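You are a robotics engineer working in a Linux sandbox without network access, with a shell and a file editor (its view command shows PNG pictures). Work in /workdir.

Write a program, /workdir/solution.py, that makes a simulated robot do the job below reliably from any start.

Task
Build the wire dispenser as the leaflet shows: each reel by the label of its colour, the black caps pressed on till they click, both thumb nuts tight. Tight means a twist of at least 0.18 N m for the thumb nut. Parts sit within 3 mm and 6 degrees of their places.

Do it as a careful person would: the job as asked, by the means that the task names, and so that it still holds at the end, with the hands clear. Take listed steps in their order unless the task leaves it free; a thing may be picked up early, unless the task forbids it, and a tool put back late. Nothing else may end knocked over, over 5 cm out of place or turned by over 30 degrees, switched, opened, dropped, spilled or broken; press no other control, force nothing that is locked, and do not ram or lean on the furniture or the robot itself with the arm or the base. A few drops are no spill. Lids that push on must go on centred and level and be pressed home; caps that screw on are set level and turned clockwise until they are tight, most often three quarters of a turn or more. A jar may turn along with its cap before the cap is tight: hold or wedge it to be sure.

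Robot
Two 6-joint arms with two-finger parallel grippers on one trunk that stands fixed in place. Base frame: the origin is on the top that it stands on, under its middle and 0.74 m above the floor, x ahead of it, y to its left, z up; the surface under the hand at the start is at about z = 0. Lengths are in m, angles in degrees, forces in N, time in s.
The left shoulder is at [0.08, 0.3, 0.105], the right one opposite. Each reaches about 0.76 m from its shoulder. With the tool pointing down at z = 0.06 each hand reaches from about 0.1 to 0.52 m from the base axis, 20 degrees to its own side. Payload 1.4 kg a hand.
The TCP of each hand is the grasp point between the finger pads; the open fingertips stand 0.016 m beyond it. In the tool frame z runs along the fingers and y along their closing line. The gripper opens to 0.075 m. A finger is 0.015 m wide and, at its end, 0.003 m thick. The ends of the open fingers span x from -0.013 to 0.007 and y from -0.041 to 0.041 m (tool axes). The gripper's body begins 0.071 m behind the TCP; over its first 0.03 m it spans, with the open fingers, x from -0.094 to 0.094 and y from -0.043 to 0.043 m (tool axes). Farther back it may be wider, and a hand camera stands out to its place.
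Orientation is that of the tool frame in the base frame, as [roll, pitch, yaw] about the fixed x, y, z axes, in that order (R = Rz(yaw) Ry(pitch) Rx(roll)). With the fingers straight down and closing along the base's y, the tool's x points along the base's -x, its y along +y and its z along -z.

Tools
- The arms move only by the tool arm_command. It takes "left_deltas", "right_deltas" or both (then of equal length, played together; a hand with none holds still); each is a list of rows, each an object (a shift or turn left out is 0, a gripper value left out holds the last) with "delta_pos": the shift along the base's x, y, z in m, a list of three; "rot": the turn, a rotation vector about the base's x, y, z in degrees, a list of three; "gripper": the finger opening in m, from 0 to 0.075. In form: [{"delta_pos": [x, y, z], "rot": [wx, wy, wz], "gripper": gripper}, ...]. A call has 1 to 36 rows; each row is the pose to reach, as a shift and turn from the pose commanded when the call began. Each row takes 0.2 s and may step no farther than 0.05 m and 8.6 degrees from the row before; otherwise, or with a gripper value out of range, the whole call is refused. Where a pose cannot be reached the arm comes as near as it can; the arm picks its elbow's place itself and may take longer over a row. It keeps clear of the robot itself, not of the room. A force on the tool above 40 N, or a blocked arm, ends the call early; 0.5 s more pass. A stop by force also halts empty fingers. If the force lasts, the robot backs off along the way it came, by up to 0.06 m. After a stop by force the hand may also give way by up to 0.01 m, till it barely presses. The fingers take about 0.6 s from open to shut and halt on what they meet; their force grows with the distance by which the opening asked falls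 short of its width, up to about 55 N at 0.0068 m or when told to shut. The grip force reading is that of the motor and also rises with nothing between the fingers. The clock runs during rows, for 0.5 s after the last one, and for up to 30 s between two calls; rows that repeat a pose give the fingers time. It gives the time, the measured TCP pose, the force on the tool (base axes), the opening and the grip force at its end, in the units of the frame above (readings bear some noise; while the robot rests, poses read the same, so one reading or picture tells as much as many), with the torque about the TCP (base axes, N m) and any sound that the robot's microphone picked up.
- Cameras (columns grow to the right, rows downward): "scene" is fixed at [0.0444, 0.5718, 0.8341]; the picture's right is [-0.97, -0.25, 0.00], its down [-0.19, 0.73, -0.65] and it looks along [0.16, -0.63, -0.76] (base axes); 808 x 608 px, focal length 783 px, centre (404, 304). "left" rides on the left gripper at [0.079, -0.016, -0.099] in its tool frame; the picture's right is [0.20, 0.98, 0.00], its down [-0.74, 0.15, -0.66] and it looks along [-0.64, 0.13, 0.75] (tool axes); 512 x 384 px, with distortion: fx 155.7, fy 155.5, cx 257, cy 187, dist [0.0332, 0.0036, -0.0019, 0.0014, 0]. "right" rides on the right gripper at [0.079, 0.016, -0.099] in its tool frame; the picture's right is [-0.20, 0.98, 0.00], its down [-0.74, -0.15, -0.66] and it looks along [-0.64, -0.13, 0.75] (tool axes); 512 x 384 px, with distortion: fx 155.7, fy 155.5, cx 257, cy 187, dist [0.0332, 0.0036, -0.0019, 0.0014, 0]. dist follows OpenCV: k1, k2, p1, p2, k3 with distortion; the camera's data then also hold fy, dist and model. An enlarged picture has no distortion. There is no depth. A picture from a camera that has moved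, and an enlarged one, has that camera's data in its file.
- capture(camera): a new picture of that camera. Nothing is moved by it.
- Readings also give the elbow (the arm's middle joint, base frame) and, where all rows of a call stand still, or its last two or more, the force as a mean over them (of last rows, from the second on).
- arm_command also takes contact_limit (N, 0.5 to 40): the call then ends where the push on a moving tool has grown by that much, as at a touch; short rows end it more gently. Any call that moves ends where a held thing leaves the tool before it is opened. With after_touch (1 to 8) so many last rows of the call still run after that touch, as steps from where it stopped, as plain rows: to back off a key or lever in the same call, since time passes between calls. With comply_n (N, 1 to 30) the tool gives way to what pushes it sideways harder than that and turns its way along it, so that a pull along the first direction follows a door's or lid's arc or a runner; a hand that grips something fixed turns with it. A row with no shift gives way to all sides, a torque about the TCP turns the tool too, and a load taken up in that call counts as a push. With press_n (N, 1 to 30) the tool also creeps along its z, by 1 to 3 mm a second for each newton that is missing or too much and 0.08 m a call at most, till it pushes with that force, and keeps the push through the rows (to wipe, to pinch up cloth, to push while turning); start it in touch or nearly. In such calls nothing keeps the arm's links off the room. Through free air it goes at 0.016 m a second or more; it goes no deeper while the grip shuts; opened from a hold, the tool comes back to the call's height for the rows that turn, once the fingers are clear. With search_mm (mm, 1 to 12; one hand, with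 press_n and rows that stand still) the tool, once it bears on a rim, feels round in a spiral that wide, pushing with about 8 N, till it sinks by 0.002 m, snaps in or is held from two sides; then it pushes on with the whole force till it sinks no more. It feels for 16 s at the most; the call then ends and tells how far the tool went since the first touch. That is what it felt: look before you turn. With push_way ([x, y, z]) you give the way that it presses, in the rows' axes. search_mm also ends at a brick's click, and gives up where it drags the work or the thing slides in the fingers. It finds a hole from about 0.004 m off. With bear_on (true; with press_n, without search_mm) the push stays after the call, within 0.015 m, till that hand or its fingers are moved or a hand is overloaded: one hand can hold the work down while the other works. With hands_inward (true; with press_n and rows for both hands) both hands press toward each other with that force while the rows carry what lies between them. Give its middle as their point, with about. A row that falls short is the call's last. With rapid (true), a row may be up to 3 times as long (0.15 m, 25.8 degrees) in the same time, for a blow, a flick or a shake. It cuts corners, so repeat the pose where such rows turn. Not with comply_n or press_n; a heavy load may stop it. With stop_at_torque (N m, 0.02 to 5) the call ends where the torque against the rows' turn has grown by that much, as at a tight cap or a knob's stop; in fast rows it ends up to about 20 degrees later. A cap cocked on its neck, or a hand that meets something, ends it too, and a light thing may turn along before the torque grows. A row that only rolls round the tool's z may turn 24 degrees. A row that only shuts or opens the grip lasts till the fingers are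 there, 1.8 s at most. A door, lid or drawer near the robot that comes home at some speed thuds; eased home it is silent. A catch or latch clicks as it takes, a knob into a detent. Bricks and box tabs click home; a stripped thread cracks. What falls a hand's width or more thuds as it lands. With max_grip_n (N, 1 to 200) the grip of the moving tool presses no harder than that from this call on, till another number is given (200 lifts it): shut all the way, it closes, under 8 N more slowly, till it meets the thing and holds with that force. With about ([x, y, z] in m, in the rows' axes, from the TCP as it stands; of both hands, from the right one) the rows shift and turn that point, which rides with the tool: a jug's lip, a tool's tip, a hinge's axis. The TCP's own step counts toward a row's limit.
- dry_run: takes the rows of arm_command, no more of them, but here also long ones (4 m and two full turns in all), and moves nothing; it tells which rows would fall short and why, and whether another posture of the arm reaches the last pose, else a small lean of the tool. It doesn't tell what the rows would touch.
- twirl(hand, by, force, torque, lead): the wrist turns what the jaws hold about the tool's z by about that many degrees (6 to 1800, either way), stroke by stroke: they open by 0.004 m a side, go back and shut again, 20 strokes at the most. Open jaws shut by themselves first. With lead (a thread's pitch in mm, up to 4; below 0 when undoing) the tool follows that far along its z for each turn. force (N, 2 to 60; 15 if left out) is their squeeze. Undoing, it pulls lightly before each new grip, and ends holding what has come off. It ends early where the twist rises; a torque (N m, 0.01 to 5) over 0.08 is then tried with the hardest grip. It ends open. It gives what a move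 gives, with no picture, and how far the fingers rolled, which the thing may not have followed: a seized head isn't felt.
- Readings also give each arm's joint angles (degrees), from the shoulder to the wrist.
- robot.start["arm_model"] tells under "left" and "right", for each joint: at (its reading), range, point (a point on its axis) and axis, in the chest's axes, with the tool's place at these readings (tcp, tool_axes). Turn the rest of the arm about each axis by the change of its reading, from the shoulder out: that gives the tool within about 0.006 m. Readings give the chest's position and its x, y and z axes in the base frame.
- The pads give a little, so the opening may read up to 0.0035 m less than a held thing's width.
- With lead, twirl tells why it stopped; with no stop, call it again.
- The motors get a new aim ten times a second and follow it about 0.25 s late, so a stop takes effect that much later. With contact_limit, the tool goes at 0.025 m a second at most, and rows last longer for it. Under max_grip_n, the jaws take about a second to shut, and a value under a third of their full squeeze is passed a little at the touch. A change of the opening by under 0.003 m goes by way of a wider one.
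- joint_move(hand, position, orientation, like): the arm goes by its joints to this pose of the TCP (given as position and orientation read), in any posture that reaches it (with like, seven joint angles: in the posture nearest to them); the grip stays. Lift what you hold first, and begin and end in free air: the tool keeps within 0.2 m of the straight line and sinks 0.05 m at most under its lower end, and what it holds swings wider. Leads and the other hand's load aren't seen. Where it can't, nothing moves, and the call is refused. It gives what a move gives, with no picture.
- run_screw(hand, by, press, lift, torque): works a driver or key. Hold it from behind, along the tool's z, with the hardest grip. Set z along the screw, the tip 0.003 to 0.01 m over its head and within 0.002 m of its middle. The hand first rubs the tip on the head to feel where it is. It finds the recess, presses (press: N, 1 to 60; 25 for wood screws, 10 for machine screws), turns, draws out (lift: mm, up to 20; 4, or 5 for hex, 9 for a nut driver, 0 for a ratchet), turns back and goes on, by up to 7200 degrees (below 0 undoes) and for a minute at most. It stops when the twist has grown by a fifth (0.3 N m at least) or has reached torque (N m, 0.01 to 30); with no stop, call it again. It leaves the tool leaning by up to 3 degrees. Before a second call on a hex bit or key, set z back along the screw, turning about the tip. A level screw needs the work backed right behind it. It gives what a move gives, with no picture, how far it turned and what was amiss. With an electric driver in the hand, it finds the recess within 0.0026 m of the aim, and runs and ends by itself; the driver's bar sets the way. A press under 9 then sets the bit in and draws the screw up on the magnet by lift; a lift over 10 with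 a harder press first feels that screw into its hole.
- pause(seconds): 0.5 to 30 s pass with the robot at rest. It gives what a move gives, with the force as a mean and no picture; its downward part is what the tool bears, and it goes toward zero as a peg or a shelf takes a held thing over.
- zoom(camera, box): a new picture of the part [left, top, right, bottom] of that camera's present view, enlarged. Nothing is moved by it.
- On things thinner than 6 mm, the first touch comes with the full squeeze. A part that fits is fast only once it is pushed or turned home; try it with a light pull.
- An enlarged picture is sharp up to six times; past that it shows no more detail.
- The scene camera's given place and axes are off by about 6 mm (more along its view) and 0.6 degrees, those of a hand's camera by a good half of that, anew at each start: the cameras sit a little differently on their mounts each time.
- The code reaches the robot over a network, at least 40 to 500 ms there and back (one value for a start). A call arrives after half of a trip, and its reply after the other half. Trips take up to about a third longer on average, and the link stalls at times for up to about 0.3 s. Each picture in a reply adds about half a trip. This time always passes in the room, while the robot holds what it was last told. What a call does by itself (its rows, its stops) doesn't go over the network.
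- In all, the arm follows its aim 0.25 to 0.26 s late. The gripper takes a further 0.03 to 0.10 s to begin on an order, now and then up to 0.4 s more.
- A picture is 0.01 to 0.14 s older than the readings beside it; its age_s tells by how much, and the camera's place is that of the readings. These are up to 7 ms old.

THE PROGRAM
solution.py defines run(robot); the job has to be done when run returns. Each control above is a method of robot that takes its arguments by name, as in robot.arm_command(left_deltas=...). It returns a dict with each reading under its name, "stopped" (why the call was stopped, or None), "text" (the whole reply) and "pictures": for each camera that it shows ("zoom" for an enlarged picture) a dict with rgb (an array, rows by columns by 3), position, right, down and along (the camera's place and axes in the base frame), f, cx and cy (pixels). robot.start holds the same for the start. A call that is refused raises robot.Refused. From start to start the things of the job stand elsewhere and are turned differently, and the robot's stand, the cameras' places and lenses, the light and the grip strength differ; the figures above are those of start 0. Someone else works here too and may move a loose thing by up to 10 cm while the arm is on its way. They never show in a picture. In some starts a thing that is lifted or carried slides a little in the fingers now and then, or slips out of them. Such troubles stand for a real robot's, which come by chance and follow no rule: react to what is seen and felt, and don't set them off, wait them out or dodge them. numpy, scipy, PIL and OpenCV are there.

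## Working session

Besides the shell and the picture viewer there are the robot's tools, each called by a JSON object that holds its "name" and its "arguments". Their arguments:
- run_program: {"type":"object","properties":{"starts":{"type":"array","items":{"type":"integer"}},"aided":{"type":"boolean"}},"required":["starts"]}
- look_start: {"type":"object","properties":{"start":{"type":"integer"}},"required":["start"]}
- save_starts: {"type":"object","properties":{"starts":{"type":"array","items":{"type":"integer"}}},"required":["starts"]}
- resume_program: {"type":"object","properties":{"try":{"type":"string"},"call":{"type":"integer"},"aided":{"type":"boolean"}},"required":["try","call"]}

Start 0 reads:
time: 0.0
left_position: [0.4001, 0.2966, 0.1303]
left_orientation: [-179.5, 0.5, -179.7]
left_ft_force: [-0.5, -0.2, -0.4]
left_moment: [0.0, 0.0, 0.0]
left_width: 0.0749
left_grasp_force: 0.0
left_joint angles: [0.3, 24.9, 0.0, 72.8, 81.8, 89.5, 0.6]
left_elbow: [0.1892, 0.2991, 0.3455]
right_position: [0.3993, -0.2968, 0.1307]
right_orientation: [179.5, 0.3, 179.5]
right_ft_force: [-0.9, 0.7, 1.0]
right_moment: [-0.01, -0.02, 0.01]
right_width: 0.075
right_grasp_force: 0.0
right_joint angles: [0.2, 24.9, 0.0, 72.8, 82.0, 89.5, 0.7]
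right_elbow: [0.1903, -0.2988, 0.3437]
chest position: [-0.0001, 0.0, 0.1052]
chest axes: [[1.0, 0.0, 0.0], [0.0, 1.0, 0.0], [0.0, 0.0, 1.0]]
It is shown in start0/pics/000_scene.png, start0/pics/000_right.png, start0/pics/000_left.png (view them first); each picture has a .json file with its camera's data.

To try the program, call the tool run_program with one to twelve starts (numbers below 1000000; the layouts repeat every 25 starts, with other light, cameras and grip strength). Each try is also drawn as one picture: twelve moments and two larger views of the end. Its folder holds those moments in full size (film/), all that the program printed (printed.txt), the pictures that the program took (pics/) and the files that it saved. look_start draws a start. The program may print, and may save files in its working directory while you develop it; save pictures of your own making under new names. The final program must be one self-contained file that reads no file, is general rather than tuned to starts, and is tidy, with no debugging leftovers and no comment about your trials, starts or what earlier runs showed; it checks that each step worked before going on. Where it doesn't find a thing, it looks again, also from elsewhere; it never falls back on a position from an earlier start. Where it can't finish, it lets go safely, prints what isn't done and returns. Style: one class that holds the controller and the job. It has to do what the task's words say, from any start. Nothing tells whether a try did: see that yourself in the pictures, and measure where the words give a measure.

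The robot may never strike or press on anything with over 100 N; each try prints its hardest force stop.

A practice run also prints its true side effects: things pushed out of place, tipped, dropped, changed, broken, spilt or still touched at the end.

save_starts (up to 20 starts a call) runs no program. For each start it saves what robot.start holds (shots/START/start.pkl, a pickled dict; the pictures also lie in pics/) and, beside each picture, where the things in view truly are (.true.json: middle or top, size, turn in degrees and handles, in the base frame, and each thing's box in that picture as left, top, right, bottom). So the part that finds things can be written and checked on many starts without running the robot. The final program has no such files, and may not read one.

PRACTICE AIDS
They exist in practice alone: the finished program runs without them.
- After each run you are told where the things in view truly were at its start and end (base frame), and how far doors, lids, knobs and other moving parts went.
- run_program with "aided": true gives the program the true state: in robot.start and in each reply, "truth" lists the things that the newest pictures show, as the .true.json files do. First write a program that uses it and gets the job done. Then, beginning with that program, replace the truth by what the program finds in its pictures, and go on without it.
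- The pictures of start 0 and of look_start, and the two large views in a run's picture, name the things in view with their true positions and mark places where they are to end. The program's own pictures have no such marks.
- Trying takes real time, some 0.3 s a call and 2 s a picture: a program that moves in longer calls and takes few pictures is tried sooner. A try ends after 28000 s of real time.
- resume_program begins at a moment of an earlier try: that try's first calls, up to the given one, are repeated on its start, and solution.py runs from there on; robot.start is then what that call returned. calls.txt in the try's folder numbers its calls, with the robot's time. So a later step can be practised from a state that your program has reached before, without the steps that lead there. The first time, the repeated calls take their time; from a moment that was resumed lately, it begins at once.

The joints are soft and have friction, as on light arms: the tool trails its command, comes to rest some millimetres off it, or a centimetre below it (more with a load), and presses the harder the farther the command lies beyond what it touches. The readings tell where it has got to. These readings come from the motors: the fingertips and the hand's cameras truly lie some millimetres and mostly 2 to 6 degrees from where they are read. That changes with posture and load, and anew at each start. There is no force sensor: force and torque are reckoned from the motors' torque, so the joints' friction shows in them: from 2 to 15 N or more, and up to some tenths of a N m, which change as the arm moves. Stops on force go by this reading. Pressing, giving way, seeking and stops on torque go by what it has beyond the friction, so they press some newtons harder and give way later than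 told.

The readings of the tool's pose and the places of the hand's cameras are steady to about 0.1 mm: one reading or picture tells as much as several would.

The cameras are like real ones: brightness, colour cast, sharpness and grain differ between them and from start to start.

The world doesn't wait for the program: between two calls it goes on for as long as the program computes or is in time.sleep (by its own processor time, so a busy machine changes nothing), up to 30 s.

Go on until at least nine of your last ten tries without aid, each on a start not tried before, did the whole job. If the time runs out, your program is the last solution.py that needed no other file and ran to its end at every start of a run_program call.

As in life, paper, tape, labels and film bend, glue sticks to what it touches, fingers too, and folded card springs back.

```bash
cd /workdir; ls -laR . | head -50; cat start0/pics/*.json; nproc; python3 -V; pip list 2>/dev/null
```

```text
.:
total 16
drwxr-xr-x  4 agent agent 4096 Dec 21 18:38 .
drwxr-xr-x 22 root  root  4096 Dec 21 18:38 ..
drwxr-xr-x  2 agent agent 4096 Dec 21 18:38 pics
drwxr-xr-x  3 agent agent 4096 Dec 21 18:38 start0

./pics:
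total 8
drwxr-xr-x 2 agent agent 4096 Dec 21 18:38 .
drwxr-xr-x 4 agent agent 4096 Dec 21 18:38 ..

./start0:
total 12
drwxr-xr-x 3 agent agent 4096 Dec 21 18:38 .
drwxr-xr-x 4 agent agent 4096 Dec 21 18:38 ..
drwxr-xr-x 2 agent agent 4096 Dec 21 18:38 pics

./start0/pics:
total 1216
drwxr-xr-x 2 agent agent   4096 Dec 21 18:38 .
drwxr-xr-x 3 agent agent   4096 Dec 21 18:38 ..
-rw-r--r-- 1 agent agent    274 Jan  1  1970 000_left.json
-rw-r--r-- 1 agent agent 256373 Jan  1  1970 000_left.png
-rw-r--r-- 1 agent agent    278 Jan  1  1970 000_right.json
-rw-r--r-- 1 agent agent 259500 Jan  1  1970 000_right.png
-rw-r--r-- 1 agent agent    199 Jan  1  1970 000_scene.json
-rw-r--r-- 1 agent agent 701809 Jan  1  1970 000_scene.png
{"position": [0.3199, 0.2808, 0.2291], "right": [-0.2079, 0.9781, -0.01], "down": [0.7318, 0.1623, 0.662], "along": [0.6491, 0.1302, -0.7495], "f": 155.7, "cx": 257.0, "cy": 187.0, "fy": 155.5, "dist": [0.0332, 0.0036, -0.0019, 0.0014, 0], "model": "radial", "age_s": 0.092}{"position": [0.3194, -0.2805, 0.2304], "right": [0.2114, 0.9774, 0.0092], "down": [0.7331, -0.1648, 0.6599], "along": [0.6464, -0.1328, -0.7513], "f": 155.7, "cx": 257.0, "cy": 187.0, "fy": 155.5, "dist": [0.0332, 0.0036, -0.0019, 0.0014, 0], "model": "radial", "age_s": 0.092}{"position": [0.0444, 0.5718, 0.8341], "right": [-0.9687, -0.2484, 0.0], "down": [-0.1884, 0.7348, -0.6516], "along": [0.1618, -0.6312, -0.7585], "f": 783.4, "cx": 404.0, "cy": 304.0, "age_s": 0.078}2
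Python 3.13.15
```

View /workdir/start0/pics/000_scene.png

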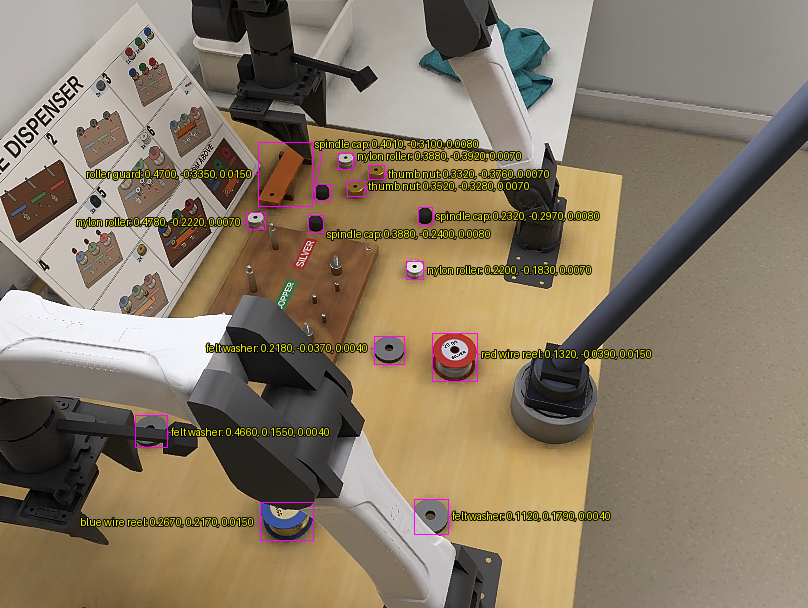

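View /workdir/start0/pics/000_left.png

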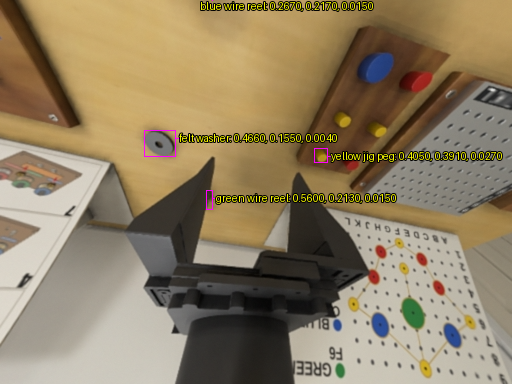

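View /workdir/start0/pics/000_right.png

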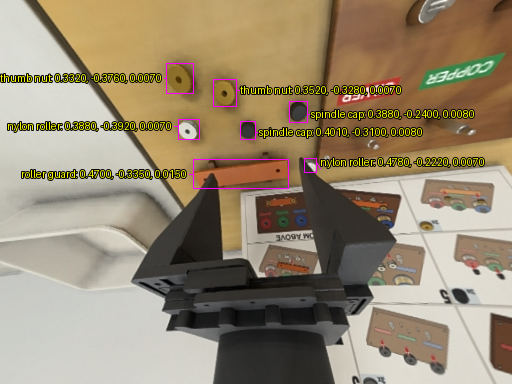

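{"name": "save_starts", "arguments": {"starts": [0,1,2,3,4,5,6,7,8,9,10,11]}}

```text
shots/0: start.pkl, pics/000_scene.true.json, pics/000_right.true.json, pics/000_left.true.json
shots/1: start.pkl, pics/000_scene.true.json, pics/000_right.true.json, pics/000_left.true.json
shots/2: start.pkl, pics/000_scene.true.json, pics/000_right.true.json, pics/000_left.true.json
shots/3: start.pkl, pics/000_scene.true.json, pics/000_right.true.json, pics/000_left.true.json
shots/4: start.pkl, pics/000_scene.true.json, pics/000_right.true.json, pics/000_left.true.json
shots/5: start.pkl, pics/000_scene.true.json, pics/000_right.true.json, pics/000_left.true.json
shots/6: start.pkl, pics/000_scene.true.json, pics/000_right.true.json, pics/000_left.true.json
shots/7: start.pkl, pics/000_scene.true.json, pics/000_right.true.json, pics/000_left.true.json
shots/8: start.pkl, pics/000_scene.true.json, pics/000_right.true.json, pics/000_left.true.json
shots/9: start.pkl, pics/000_scene.true.json, pics/000_right.true.json, pics/000_left.true.json
shots/10: start.pkl, pics/000_scene.true.json, pics/000_right.true.json, pics/000_left.true.json
shots/11: start.pkl, pics/000_scene.true.json, pics/000_right.true.json, pics/000_left.true.json
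```

```bash
cd /workdir; python3 -c "
import numpy, scipy, PIL, cv2
print(numpy.__version__, scipy.__version__, PIL.__version__, cv2.__version__)
"; python3 -c "import torch"; python3 -c "import sklearn";  python3 -c "import matplotlib"; which gcc g++ cc; free -g; ls -R shots | head -40
```

```text
2.3.5 1.16.1 12.3.0 4.12.0
               total        used        free      shared  buff/cache   available
Mem:               3           0           3           0           0           3
Swap:              0           0           0
shots:
0
1
10
11
2
3
4
5
6
7
8
9

shots/0:
pics
start.pkl

shots/0/pics:
000_left.json
000_left.png
000_left.true.json
000_right.json
000_right.png
000_right.true.json
000_scene.json
000_scene.png
000_scene.true.json

shots/1:
pics
start.pkl

shots/1/pics:
000_left.json
000_left.png
000_left.true.json
000_right.json
000_right.png
000_right.true.jsonTraceback (most recent call last):
  File "<string>", line 1, in <module>
    import torch
ModuleNotFoundError: No module named 'torch'
Traceback (most recent call last):
  File "<string>", line 1, in <module>
    import sklearn
ModuleNotFoundError: No module named 'sklearn'
Traceback (most recent call last):
  File "<string>", line 1, in <module>
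    import matplotlib
ModuleNotFoundError: No module named 'matplotlib'
which: no gcc in (/usr/local/sbin:/usr/local/bin:/usr/sbin:/usr/bin:/sbin:/bin)
which: no g++ in (/usr/local/sbin:/usr/local/bin:/usr/sbin:/usr/bin:/sbin:/bin)
which: no cc in (/usr/local/sbin:/usr/local/bin:/usr/sbin:/usr/bin:/sbin:/bin)
```

```bash
cd /workdir; cat shots/0/pics/000_scene.true.json; echo; cat shots/0/pics/000_left.true.json; echo; python3 -c "
import pickle, pprint
s=pickle.load(open('shots/0/start.pkl','rb'))
for k,v in s.items():
    if k=='pictures':
        for c,p in v.items():
            print(c,{kk:(vv.shape if kk=='rgb' else vv) for kk,vv in p.items()})
    else: print(k, ':', pprint.pformat(v,width=200))
"
python3 -c "
import cv2, numpy as np
ims=[cv2.imread(f'/workdir/shots/{i}/pics/000_scene.png') for i in range(12)]
for k in range(3):
    m=np.vstack([np.hstack(ims[4*k:4*k+2]),np.hstack(ims[4*k+2:4*k+4])])
    cv2.imwrite(f'/workdir/pics/m{k}.png',m)
"
```

```text
{"time_s": 0.0, "things": [{"name": "felt washer", "centre": [0.466, 0.155, 0.004], "size": [0.04, 0.038, 0.008], "yaw": -157.0, "tilt": 0, "foot_top_z": [0.0, 0.008], "box": [135, 415, 167, 447]}, {"name": "blue wire reel", "centre": [0.267, 0.217, 0.015], "size": [0.056, 0.056, 0.03], "yaw": 129.0, "tilt": 0, "foot_top_z": [0.0, 0.03], "box": [260, 502, 313, 540]}, {"name": "nylon roller", "centre": [0.388, -0.392, 0.007], "size": [0.024, 0.023, 0.014], "yaw": -22.0, "tilt": 0, "foot_top_z": [0.0, 0.014], "box": [338, 153, 353, 169]}, {"name": "felt washer", "centre": [0.218, -0.037, 0.004], "size": [0.04, 0.038, 0.008], "yaw": 135.0, "tilt": 0, "foot_top_z": [0.0, 0.008], "box": [374, 336, 404, 364]}, {"name": "green wire reel", "centre": [0.56, 0.213, 0.015], "size": [0.056, 0.056, 0.03], "yaw": 170.0, "tilt":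 0, "foot_top_z": [0.0, 0.03]}, {"name": "nylon roller", "centre": [0.22, -0.183, 0.007], "size": [0.024, 0.023, 0.014], "yaw": 6.0, "tilt": 0, "foot_top_z": [0.0, 0.014], "box": [406, 261, 423, 279]}, {"name": "felt washer", "centre": [0.112, 0.179, 0.004], "size": [0.04, 0.038, 0.008], "yaw": 54.0, "tilt": 0, "foot_top_z": [0.0, 0.008], "box": [414, 499, 448, 534]}, {"name": "red wire reel", "centre": [0.132, -0.039, 0.015], "size": [0.056, 0.056, 0.03], "yaw": -136.0, "tilt": 0, "foot_top_z": [0.0, 0.03], "box": [432, 333, 477, 381]}, {"name": "nylon roller", "centre": [0.478, -0.222, 0.007], "size": [0.024, 0.023, 0.014], "yaw": 95.0, "tilt": 0, "foot_top_z": [0.0, 0.014], "box": [247, 212, 265, 229]}, {"name": "roller guard", "centre": [0.47, -0.335, 0.015], "size": [0.156, 0.034, 0.006], "yaw": -90.0, "tilt": 0, "foot_top_z": [0.012, 0.018], "box": [258, 142, 312, 206]}, {"name": "spindle cap", "centre": [0.232, -0.297, 0.008], "size": [0.022, 0.022, 0.016], "yaw": -21.0, "tilt": 0, "foot_top_z": [0.0, 0.016], "box": [418, 207, 432, 224]}, {"name": "spindle cap", "centre": [0.388, -0.24, 0.008], "size": [0.022, 0.022, 0.016], "yaw": -2.0, "tilt": 0, "foot_top_z": [0.0, 0.016], "box": [308, 215, 323, 232]}, {"name": "spindle cap", "centre": [0.401, -0.31, 0.008], "size": [0.022, 0.022, 0.016], "yaw": 95.0, "tilt": 0, "foot_top_z": [0.0, 0.016], "box": [315, 184, 330, 200]}, {"name": "thumb nut", "centre": [0.352, -0.328, 0.007], "size": [0.026, 0.025, 0.014], "yaw": -94.0, "tilt": 0, "foot_top_z": [0.0, 0.014], "box": [347, 181, 364, 196]}, {"name": "thumb nut", "centre": [0.332, -0.376, 0.007], "size": [0.026, 0.025, 0.014], "yaw": 35.0, "tilt": 0, "foot_top_z": [0.0, 0.014], "box": [368, 165, 384, 179]}, {"name": "yellow jig peg", "centre": [0.405, 0.391, 0.027],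 "size": [0.012, 0.012, 0.031], "yaw": 90.0, "tilt": 0, "foot_top_z": [0.011, 0.042]}]}
{"time_s": 0.0, "things": [{"name": "felt washer", "centre": [0.466, 0.155, 0.004], "size": [0.04, 0.038, 0.008], "yaw": -157.0, "tilt": 0, "foot_top_z": [0.0, 0.008], "box": [144, 130, 175, 156]}, {"name": "blue wire reel", "centre": [0.267, 0.217, 0.015], "size": [0.056, 0.056, 0.03], "yaw": 129.0, "tilt": 0, "foot_top_z": [0.0, 0.03], "box": [200, -14, 225, -9]}, {"name": "nylon roller", "centre": [0.388, -0.392, 0.007], "size": [0.024, 0.023, 0.014], "yaw": -22.0, "tilt": 0, "foot_top_z": [0.0, 0.014]}, {"name": "felt washer", "centre": [0.218, -0.037, 0.004], "size": [0.04, 0.038, 0.008], "yaw": 135.0, "tilt": 0, "foot_top_z": [0.0, 0.008]}, {"name": "green wire reel", "centre": [0.56, 0.213, 0.015], "size": [0.056, 0.056, 0.03], "yaw": 170.0, "tilt": 0, "foot_top_z": [0.0, 0.03], "box": [206, 190, 212, 209]}, {"name": "nylon roller", "centre": [0.22, -0.183, 0.007], "size": [0.024, 0.023, 0.014], "yaw": 6.0, "tilt": 0, "foot_top_z": [0.0, 0.014]}, {"name": "felt washer", "centre": [0.112, 0.179, 0.004], "size": [0.04, 0.038, 0.008], "yaw": 54.0, "tilt": 0, "foot_top_z": [0.0, 0.008]}, {"name": "red wire reel", "centre": [0.132, -0.039, 0.015], "size": [0.056, 0.056, 0.03], "yaw": -136.0, "tilt": 0, "foot_top_z": [0.0, 0.03]}, {"name": "nylon roller", "centre": [0.478, -0.222, 0.007], "size": [0.024, 0.023, 0.014], "yaw": 95.0, "tilt": 0, "foot_top_z": [0.0, 0.014]}, {"name": "roller guard", "centre": [0.47, -0.335, 0.015], "size": [0.156, 0.034, 0.006], "yaw": -90.0, "tilt": 0, "foot_top_z": [0.012, 0.018]}, {"name": "spindle cap", "centre": [0.232, -0.297, 0.008], "size": [0.022, 0.022, 0.016], "yaw": -21.0, "tilt": 0, "foot_top_z": [0.0, 0.016]}, {"name": "spindle cap", "centre":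 [0.388, -0.24, 0.008], "size": [0.022, 0.022, 0.016], "yaw": -2.0, "tilt": 0, "foot_top_z": [0.0, 0.016]}, {"name": "spindle cap", "centre": [0.401, -0.31, 0.008], "size": [0.022, 0.022, 0.016], "yaw": 95.0, "tilt": 0, "foot_top_z": [0.0, 0.016]}, {"name": "thumb nut", "centre": [0.352, -0.328, 0.007], "size": [0.026, 0.025, 0.014], "yaw": -94.0, "tilt": 0, "foot_top_z": [0.0, 0.014]}, {"name": "thumb nut", "centre": [0.332, -0.376, 0.007], "size": [0.026, 0.025, 0.014], "yaw": 35.0, "tilt": 0, "foot_top_z": [0.0, 0.014]}, {"name": "yellow jig peg", "centre": [0.405, 0.391, 0.027], "size": [0.012, 0.012, 0.031], "yaw": 90.0, "tilt": 0, "foot_top_z": [0.011, 0.042], "box": [314, 148, 327, 162]}]}
stopped : None
text : ('time: 0.0\n'
 'left_position: [0.4001, 0.2966, 0.1303]\n'
 'left_orientation: [-179.5, 0.5, -179.7]\n'
 'left_ft_force: [-0.5, -0.2, -0.4]\n'
 'left_moment: [0.0, 0.0, 0.0]\n'
 'left_width: 0.0749\n'
 'left_grasp_force: 0.0\n'
 'left_joint angles: [0.3, 24.9, 0.0, 72.8, 81.8, 89.5, 0.6]\n'
 'left_elbow: [0.1892, 0.2991, 0.3455]\n'
 'right_position: [0.3993, -0.2968, 0.1307]\n'
 'right_orientation: [179.5, 0.3, 179.5]\n'
 'right_ft_force: [-0.9, 0.7, 1.0]\n'
 'right_moment: [-0.01, -0.02, 0.01]\n'
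 'right_width: 0.075\n'
 'right_grasp_force: 0.0\n'
 'right_joint angles: [0.2, 24.9, 0.0, 72.8, 82.0, 89.5, 0.7]\n'
 'right_elbow: [0.1903, -0.2988, 0.3437]\n'
 'chest position: [-0.0001, 0.0, 0.1052]\n'
 'chest axes: [[1.0, 0.0, 0.0], [0.0, 1.0, 0.0], [0.0, 0.0, 1.0]]')
time : 0.0
left_position : [0.4001, 0.2966, 0.1303]
left_orientation : [-179.5, 0.5, -179.7]
left_ft_force : [-0.5, -0.2, -0.4]
left_moment : [0.0, 0.0, 0.0]
left_width : 0.0749
left_grasp_force : 0.0
left_joint angles : [0.3, 24.9, 0.0, 72.8, 81.8, 89.5, 0.6]
left_elbow : [0.1892, 0.2991, 0.3455]
right_position : [0.3993, -0.2968, 0.1307]
right_orientation : [179.5, 0.3, 179.5]
right_ft_force : [-0.9, 0.7, 1.0]
right_moment : [-0.01, -0.02, 0.01]
right_width : 0.075
right_grasp_force : 0.0
right_joint angles : [0.2, 24.9, 0.0, 72.8, 82.0, 89.5, 0.7]
right_elbow : [0.1903, -0.2988, 0.3437]
chest position : [-0.0001, 0.0, 0.1052]
chest axes : [[1.0, 0.0, 0.0], [0.0, 1.0, 0.0], [0.0, 0.0, 1.0]]
scene {'position': array([0.0444, 0.5718, 0.8341]), 'right': array([-0.9687, -0.2484,  0.    ]), 'down': array([-0.1884,  0.7348, -0.6516]), 'along': array([ 0.1618, -0.6312, -0.7585]), 'f': 783.4, 'cx': 404.0, 'cy': 304.0, 'age_s': 0.078, 'rgb': (608, 808, 3)}
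right {'position': array([ 0.3194, -0.2805,  0.2304]), 'right': array([0.2114, 0.9774, 0.0092]), 'down': array([ 0.7331, -0.1648,  0.6599]), 'along': array([ 0.6464, -0.1328, -0.7513]), 'f': 155.7, 'cx': 257.0, 'cy': 187.0, 'fy': 155.5, 'dist': array([ 0.0332,  0.0036, -0.0019,  0.0014,  0.    ]), 'model': 'radial', 'age_s': 0.092, 'rgb': (384, 512, 3)}
left {'position': array([0.3199, 0.2808, 0.2291]), 'right': array([-0.2079,  0.9781, -0.01  ]), 'down': array([0.7318, 0.1623, 0.662 ]), 'along': array([ 0.6491,  0.1302, -0.7495]), 'f': 155.7, 'cx': 257.0, 'cy': 187.0, 'fy': 155.5, 'dist': array([ 0.0332,  0.0036, -0.0019,  0.0014,  0.    ]), 'model': 'radial', 'age_s': 0.092, 'rgb': (384, 512, 3)}
arm_model : {'left': {'at': [0.26, 24.87, 0.0, 72.84, 81.79, 89.53, 0.6],
          'axis': [[0.0, 0.0, -1.0], [0.0046, 1.0, 0.0], [0.0, 0.0, 0.0], [0.0046, 1.0, 0.0], [0.0046, 1.0, 0.0], [1.0, -0.0046, 0.0087], [-0.0087, 0.0082, 0.9999]],
          'point': [[0.06, 0.3, -0.0409], [0.08, 0.2999, 0.0], [0.08, 0.2999, 0.0], [0.191, 0.2994, 0.2395], [0.4419, 0.2982, 0.2661], [0.482, 0.2981, 0.1925], [0.4428, 0.298, 0.1568]],
          'range': [[-148.0, 173.0], [-88.0, 118.0], [0.0, 0.0], [2.0, 175.0], [-88.0, 88.0], [2.0, 178.0], [-118.0, 118.0]],
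          'slides': [False, False, False, False, False, False, False],
          'tcp': [0.4, 0.2966, 0.0255],
          'tool_axes': [[-0.9999, -0.0059, -0.0086], [-0.0058, 1.0, -0.0082], [0.0087, -0.0082, -0.9999]]},
 'right': {'at': [0.21, 24.86, 0.0, 72.8, 81.99, 89.52, 0.67],
           'axis': [[0.0, 0.0, 1.0], [-0.0037, 1.0, 0.0], [0.0, 0.0, 0.0], [-0.0037, 1.0, 0.0], [-0.0037, 1.0, 0.0], [-1.0, -0.0037, -0.0061], [0.0061, 0.0084, -0.9999]],
           'point': [[0.06, -0.3, -0.0409], [0.08, -0.2999, 0.0], [0.08, -0.2999, 0.0], [0.191, -0.2995, 0.2396], [0.4418, -0.2986, 0.2664], [0.4818, -0.2985, 0.1926], [0.4425, -0.2983, 0.1571]],
           'range': [[-148.0, 173.0], [-88.0, 118.0], [0.0, 0.0], [2.0, 175.0], [-88.0, 88.0], [2.0, 178.0], [-118.0, 118.0]],
           'slides': [False, False, False, False, False, False, False],
           'tcp': [0.3993, -0.2968, 0.0258],
           'tool_axes': [[-1.0, 0.0081, -0.006], [0.008, 0.9999, 0.0084], [0.0061, 0.0084, -0.9999]]}}
```

View /workdir/pics/m0.png

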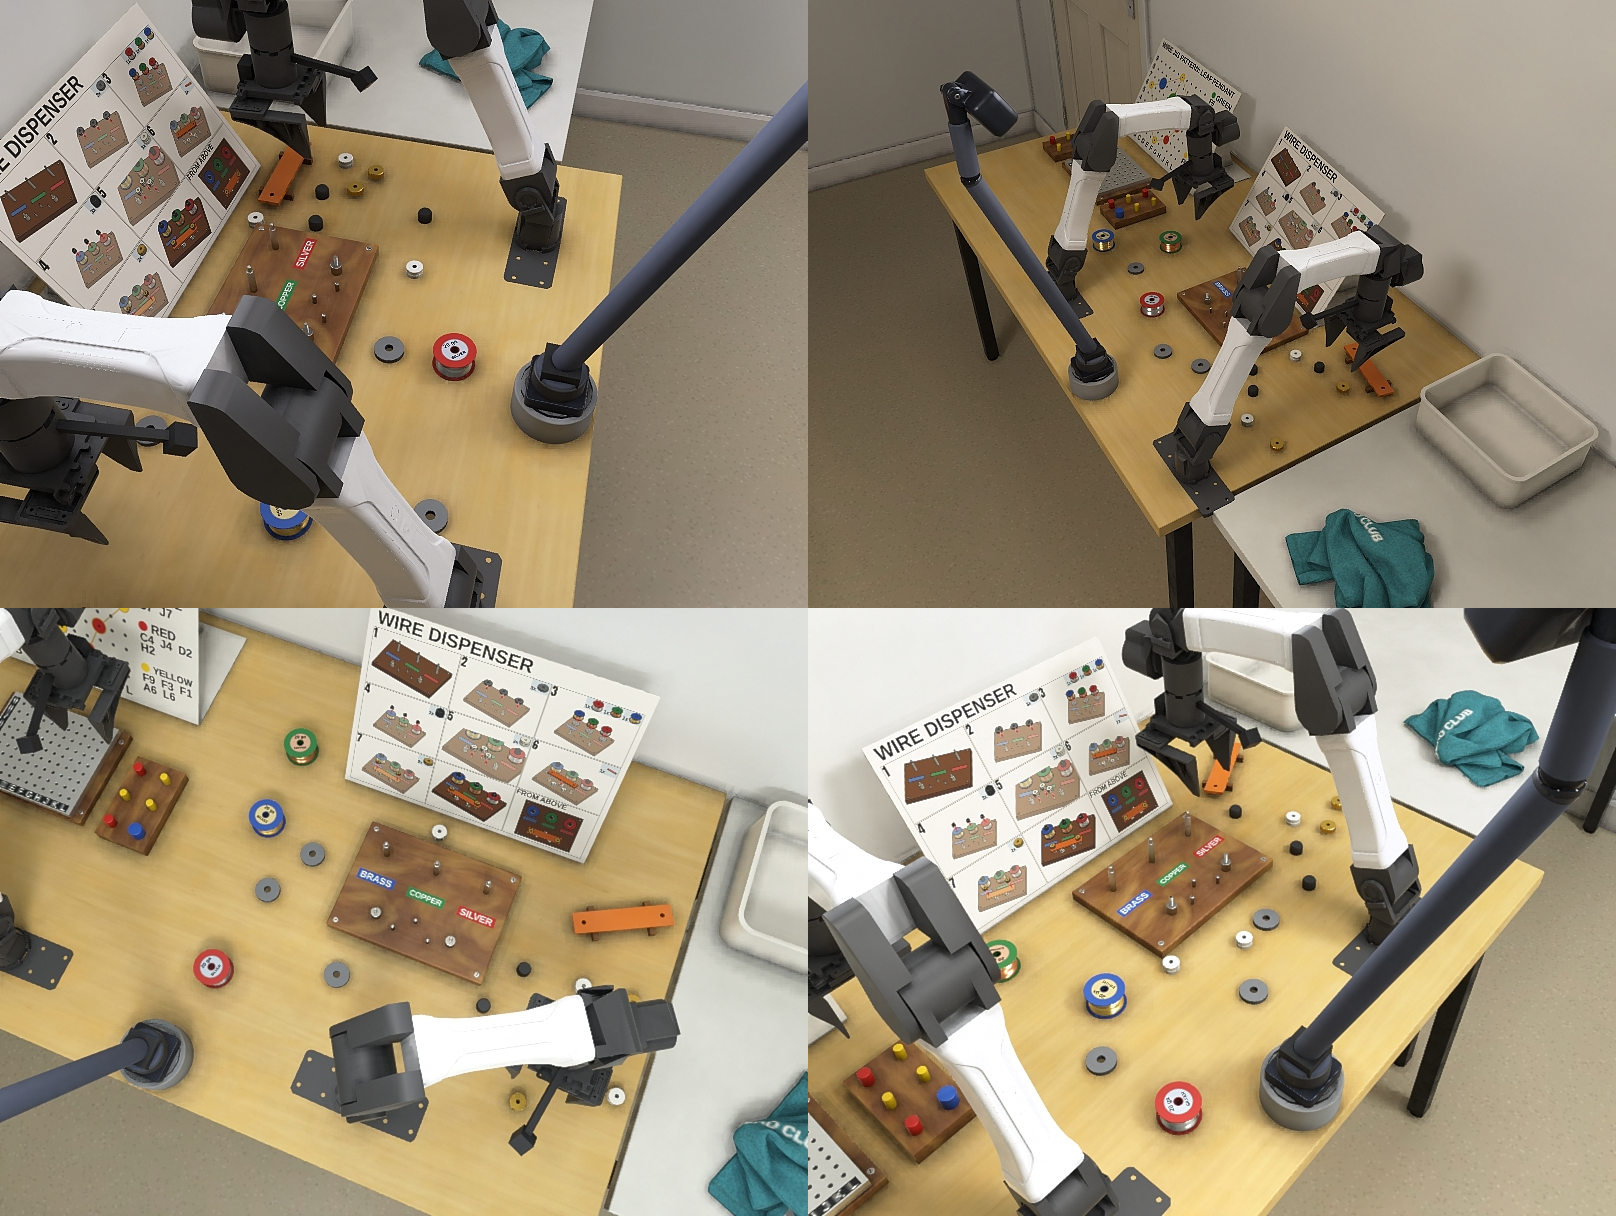

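View /workdir/pics/m1.png

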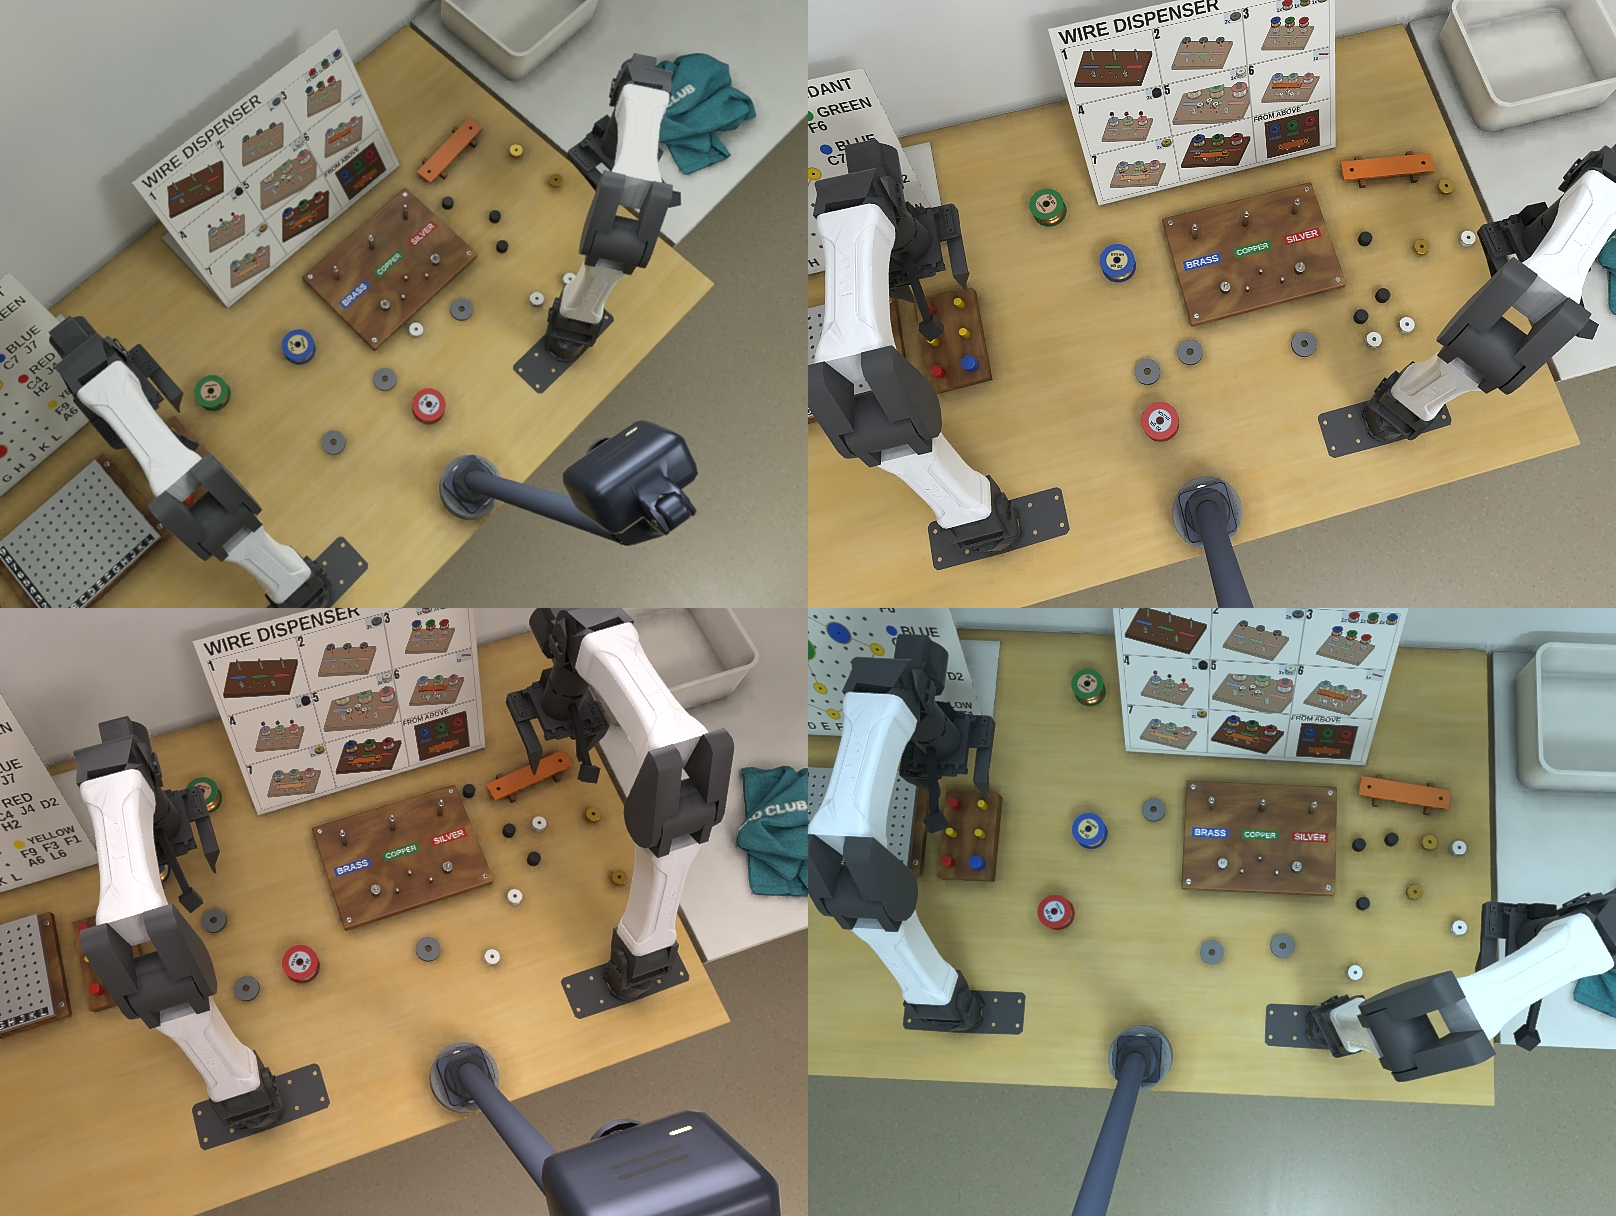

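View /workdir/pics/m2.png

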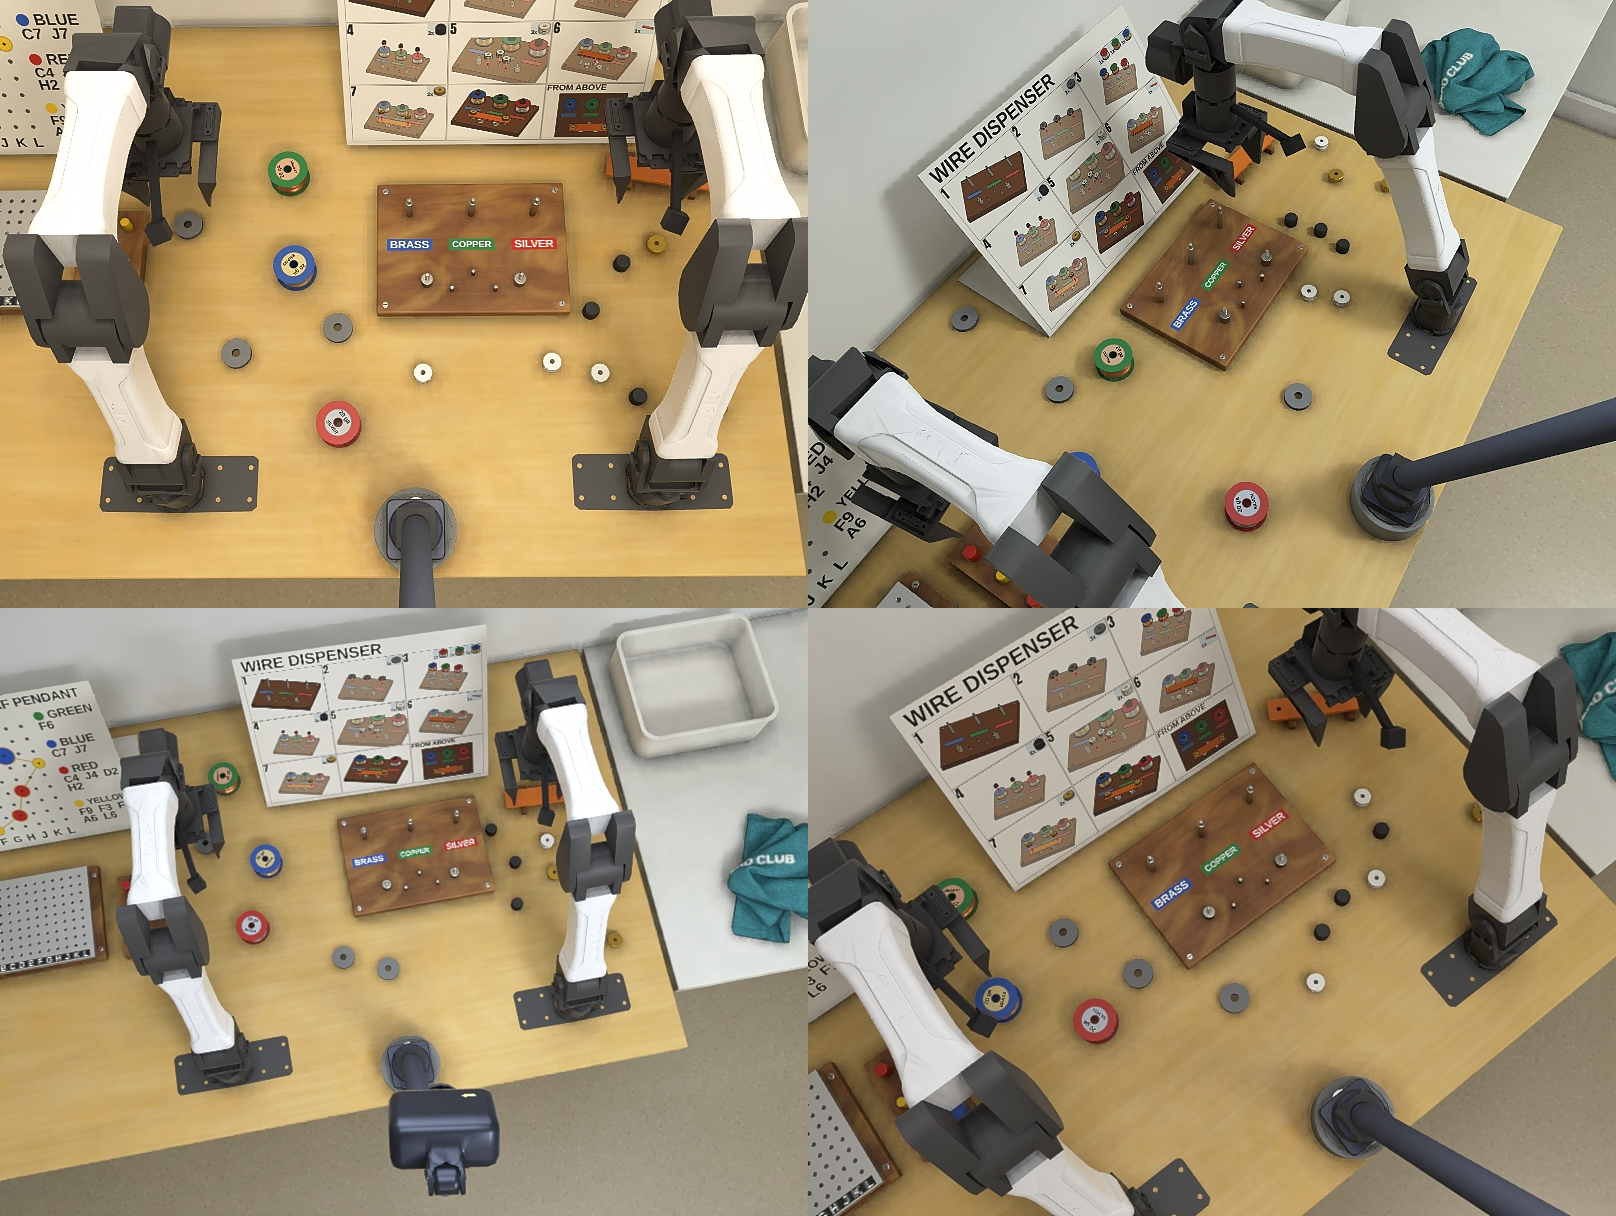

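{"name": "save_starts", "arguments": {"starts": [12,13,14,15,16,17,18,19,20,21,22,23,24]}}

```text
shots/12: start.pkl, pics/000_scene.true.json, pics/000_right.true.json, pics/000_left.true.json
shots/13: start.pkl, pics/000_scene.true.json, pics/000_right.true.json, pics/000_left.true.json
shots/14: start.pkl, pics/000_scene.true.json, pics/000_right.true.json, pics/000_left.true.json
shots/15: start.pkl, pics/000_scene.true.json, pics/000_right.true.json, pics/000_left.true.json
shots/16: start.pkl, pics/000_scene.true.json, pics/000_right.true.json, pics/000_left.true.json
shots/17: start.pkl, pics/000_scene.true.json, pics/000_right.true.json, pics/000_left.true.json
shots/18: start.pkl, pics/000_scene.true.json, pics/000_right.true.json, pics/000_left.true.json
shots/19: start.pkl, pics/000_scene.true.json, pics/000_right.true.json, pics/000_left.true.json
shots/20: start.pkl, pics/000_scene.true.json, pics/000_right.true.json, pics/000_left.true.json
shots/21: start.pkl, pics/000_scene.true.json, pics/000_right.true.json, pics/000_left.true.json
shots/22: start.pkl, pics/000_scene.true.json, pics/000_right.true.json, pics/000_left.true.json
shots/23: start.pkl, pics/000_scene.true.json, pics/000_right.true.json, pics/000_left.true.json
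shots/24: start.pkl, pics/000_scene.true.json, pics/000_right.true.json, pics/000_left.true.json
```

```bash
cd /workdir; cat > stats.py <<'E'
import json,pickle,numpy as np,collections
D=collections.defaultdict(list)
for i in range(25):
    s=pickle.load(open(f'shots/{i}/start.pkl','rb'))
    p=s['pictures']['scene']
    print(i,np.round(p['position'],2),p['f'],p['rgb'].shape,'L',s['left_position'],s['left_orientation'],'R',s['right_position'],s['right_orientation'], s['pictures']['left']['f'], s['arm_model']['left']['point'][0])
    t=json.load(open(f'shots/{i}/pics/000_scene.true.json'))['things']
    for x in t: D[x['name']].append((i,*x['centre'],x['yaw']))
for k,v in D.items():
    v=np.array(v); print(k,len(v),v[:,1:].min(0),v[:,1:].max(0))
import cv2
im=np.full((900,1300,3),255,np.uint8)
col={'felt washer':(128,128,128),'blue wire reel':(255,0,0),'red wire reel':(0,0,255),'green wire reel':(0,160,0),'nylon roller':(200,200,0),'spindle cap':(0,0,0),'thumb nut':(0,200,255),'roller guard':(0,120,255)}
f=lambda x,y:(int(650-y*1200),int(850-x*1200))
for x in np.arange(0,.71,.1): cv2.line(im,f(x,-.6),f(x,.6),(220,220,220))
for y in np.arange(-.5,.51,.1): cv2.line(im,f(0,y),f(.7,y),(220,220,220))
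for k,v in D.items():
    for r in v: cv2.circle(im,f(r[1],r[2]),6,col.get(k,(255,0,255)),-1)
for y in(.3,-.3): cv2.circle(im,f(.06,y),30,(0,0,0),2)
cv2.imwrite('pics/layout.png',im)
E
python3 stats.py
cat > solution.py <<'E'
import numpy as np, cv2
def run(robot):
    def sv(n,r,c='zoom'):
        p=r['pictures'][c]
        print(n,{k:(v.shape if k=='rgb' else v) for k,v in p.items()})
    for i,b in enumerate([(240,0,540,210),(245,40,345,115),(345,10,445,100),(430,0,530,75),(260,90,360,165),(350,65,450,140),(430,45,530,120),(280,140,380,215),(360,115,460,190),(430,100,530,175),(340,170,550,330),(400,240,520,320),(520,130,680,250),(280,220,440,450)]):
        r=robot.zoom(camera='scene',box=list(b)); sv(i,r)
    print(r['text'])
    print([k for k in r])
    print(robot.start.get('truth'))
    print([m for m in dir(robot) if not m.startswith('_')])
E
```

```text
0 [0.04 0.57 0.83] 783.4 (608, 808, 3) L [0.4001, 0.2966, 0.1303] [-179.5, 0.5, -179.7] R [0.3993, -0.2968, 0.1307] [179.5, 0.3, 179.5] 155.7 [0.06, 0.3, -0.0409]
1 [-0.42 -1.16  1.25] 835.2 (608, 808, 3) L [0.4001, 0.2962, 0.1306] [-179.5, 0.6, -179.5] R [0.3996, -0.2973, 0.1309] [179.7, 0.4, 179.5] 155.7 [0.06, 0.3, -0.0409]
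2 [ 0.02 -0.39  1.14] 750.0 (608, 808, 3) L [0.3995, 0.2968, 0.1303] [-179.5, 0.4, -179.5] R [0.1571, -0.5367, 0.1309] [179.7, -0.7, 179.5] 155.7 [0.06, 0.3, -0.0409]
3 [-0.26  0.46  0.85] 792.5 (608, 808, 3) L [0.399, 0.2968, 0.1331] [-179.5, 0.3, -179.5] R [0.3996, -0.2966, 0.1307] [179.4, 0.4, 179.5] 155.7 [0.06, 0.3, -0.0409]
4 [-0.06  0.21  1.4 ] 835.2 (608, 808, 3) L [0.3992, 0.2967, 0.1302] [-179.6, 0.3, -179.4] R [0.1571, -0.5368, 0.1311] [179.8, -0.6, 179.5] 155.7 [0.06, 0.3, -0.0409]
5 [-0.01  0.01  1.08] 706.2 (608, 808, 3) L [0.3985, 0.2968, 0.1199] [-179.5, 0.2, -179.6] R [0.1572, -0.5371, 0.1309] [179.8, -0.6, 179.5] 155.7 [0.06, 0.3, -0.0409]
6 [-0.04  0.11  1.02] 656.7 (608, 808, 3) L [0.3998, 0.2966, 0.1303] [-179.5, 0.5, -179.6] R [0.3996, -0.2966, 0.1305] [179.6, 0.4, 179.6] 155.7 [0.06, 0.3, -0.0409]
7 [ 0.09 -0.1   1.08] 639.1 (608, 808, 3) L [0.3996, 0.2964, 0.1164] [-179.5, 0.4, -179.6] R [0.1571, -0.5369, 0.1309] [179.8, -0.6, 179.3] 155.7 [0.06, 0.3, -0.0409]
8 [-0.04 -0.    1.08] 835.2 (608, 808, 3) L [0.3992, 0.2965, 0.1303] [-179.5, 0.4, -179.5] R [0.3997, -0.2969, 0.1307] [179.6, 0.4, 179.6] 155.7 [0.06, 0.3, -0.0409]
9 [0.04 0.36 0.92] 710.4 (608, 808, 3) L [0.3994, 0.2968, 0.1319] [-179.6, 0.4, -179.5] R [0.3997, -0.2972, 0.1305] [179.6, 0.4, 179.5] 155.7 [0.06, 0.3, -0.0409]
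10 [-0.12  0.03  1.44] 835.2 (608, 808, 3) L [0.3995, 0.2965, 0.1304] [-179.5, 0.4, -179.5] R [0.3994, -0.2967, 0.1307] [179.6, 0.4, 179.5] 155.7 [0.06, 0.3, -0.0409]
11 [0.07 0.16 1.06] 797.7 (608, 808, 3) L [0.399, 0.2967, 0.1302] [-179.5, 0.4, -179.5] R [0.3994, -0.2968, 0.1307] [179.5, 0.3, 179.5] 155.7 [0.06, 0.3, -0.0409]
12 [0.04 0.17 1.03] 727.1 (608, 808, 3) L [0.3993, 0.2965, 0.1298] [-179.5, 0.4, -179.5] R [0.3992, -0.2964, 0.1307] [179.4, 0.4, 179.6] 155.7 [0.06, 0.3, -0.0409]
13 [0.02 0.   1.06] 646.3 (608, 808, 3) L [0.3996, 0.2968, 0.1305] [-179.5, 0.5, -179.6] R [0.4, -0.2969, 0.1306] [179.5, 0.5, 179.4] 155.7 [0.06, 0.3, -0.0409]
14 [-0.09  0.15  1.09] 823.6 (608, 808, 3) L [0.3994, 0.2963, 0.1304] [-179.5, 0.4, -179.6] R [0.3997, -0.297, 0.1306] [179.6, 0.5, 179.5] 155.7 [0.06, 0.3, -0.0409]
15 [-0.06 -0.23  1.17] 754.1 (608, 808, 3) L [0.3968, 0.2969, 0.1317] [-179.7, -0.1, -179.5] R [0.1573, -0.5369, 0.1309] [179.9, -0.5, 179.5] 155.7 [0.06, 0.3, -0.0409]
16 [ 0.05 -0.32  1.08] 760.9 (608, 808, 3) L [0.3994, 0.2965, 0.1307] [-179.4, 0.4, -179.6] R [0.3998, -0.2965, 0.1308] [179.5, 0.5, 179.5] 155.7 [0.06, 0.3, -0.0409]
17 [-0.25  0.45  0.77] 797.9 (608, 808, 3) L [0.3997, 0.2961, 0.1303] [-179.5, 0.4, -179.6] R [0.3995, -0.2964, 0.1307] [179.6, 0.3, 179.4] 155.7 [0.06, 0.3, -0.0409]
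18 [-0.27  0.51  0.77] 835.2 (608, 808, 3) L [0.3997, 0.297, 0.1303] [-179.6, 0.4, -179.4] R [0.3992, -0.2966, 0.1307] [179.5, 0.4, 179.4] 155.7 [0.06, 0.3, -0.0409]
19 [0.08 0.13 1.11] 622.2 (608, 808, 3) L [0.399, 0.2969, 0.1176] [-179.6, 0.3, -179.6] R [0.4001, -0.297, 0.1305] [179.6, 0.5, 179.6] 155.7 [0.06, 0.3, -0.0409]
20 [-0.    0.16  1.03] 601.4 (608, 808, 3) L [0.4, 0.2963, 0.1276] [-179.4, 0.5, -179.5] R [0.3999, -0.2964, 0.1309] [179.4, 0.4, 179.6] 155.7 [0.06, 0.3, -0.0409]
21 [ 0.05 -0.04  1.04] 835.2 (608, 808, 3) L [0.3999, 0.2963, 0.1326] [-179.5, 0.5, -179.7] R [0.3998, -0.2971, 0.1308] [179.7, 0.5, 179.6] 155.7 [0.06, 0.3, -0.0409]
22 [0.1  0.03 1.08] 767.6 (608, 808, 3) L [0.4, 0.2963, 0.1302] [-179.4, 0.5, -179.5] R [0.3995, -0.2965, 0.1308] [179.5, 0.4, 179.5] 155.7 [0.06, 0.3, -0.0409]
23 [ 0.08 -0.12  1.07] 727.6 (608, 808, 3) L [0.3998, 0.297, 0.1234] [-179.6, 0.5, -179.5] R [0.3993, -0.2965, 0.1307] [179.4, 0.3, 179.6] 155.7 [0.06, 0.3, -0.0409]
24 [-0.04 -0.25  1.17] 687.6 (608, 808, 3) L [0.3994, 0.2963, 0.1217] [-179.5, 0.3, -179.5] R [0.1568, -0.5368, 0.1305] [179.8, -0.7, 179.5] 155.7 [0.06, 0.3, -0.0409]
felt washer 75 [ 1.12e-01 -3.70e-01  4.00e-03 -1.80e+02] [6.63e-01 3.14e-01 4.00e-03 1.80e+02]
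blue wire reel 25 [ 2.11e-01  1.20e-02  1.50e-02 -1.71e+02] [4.89e-01 4.25e-01 1.50e-02 1.67e+02]
nylon roller 72 [ 1.21e-01 -6.51e-01  7.00e-03 -1.78e+02] [6.00e-01 2.50e-02 7.00e-03 1.78e+02]
green wire reel 25 [ 3.67e-01 -3.60e-02  1.50e-02 -1.71e+02] [6.32e-01 3.92e-01 1.50e-02 1.74e+02]
red wire reel 25 [ 9.50e-02 -4.70e-02  1.50e-02 -1.61e+02] [3.73e-01 3.64e-01 1.50e-02 1.39e+02]
roller guard 25 [ 4.30e-01 -5.81e-01  1.50e-02 -1.18e+02] [ 5.05e-01 -2.22e-01  1.50e-02 -6.20e+01]
spindle cap 75 [ 1.23e-01 -4.88e-01  8.00e-03 -1.79e+02] [ 4.58e-01 -1.07e-01  8.00e-03  1.75e+02]
thumb nut 48 [ 1.03e-01 -6.42e-01  7.00e-03 -1.63e+02] [ 4.77e-01 -1.97e-01  7.00e-03  1.80e+02]
yellow jig peg 19 [3.55e-01 2.91e-01 2.70e-02 9.00e+01] [4.05e-01 4.91e-01 2.70e-02 9.00e+01]
wooden rest 6 [ 4.30e-01 -3.07e-01  6.00e-03 -1.00e+02] [ 5.02e-01 -2.22e-01  6.00e-03 -8.20e+01]
red jig peg 5 [4.05e-01 2.39e-01 2.70e-02 9.00e+01] [4.05e-01 3.39e-01 2.70e-02 9.00e+01]
```

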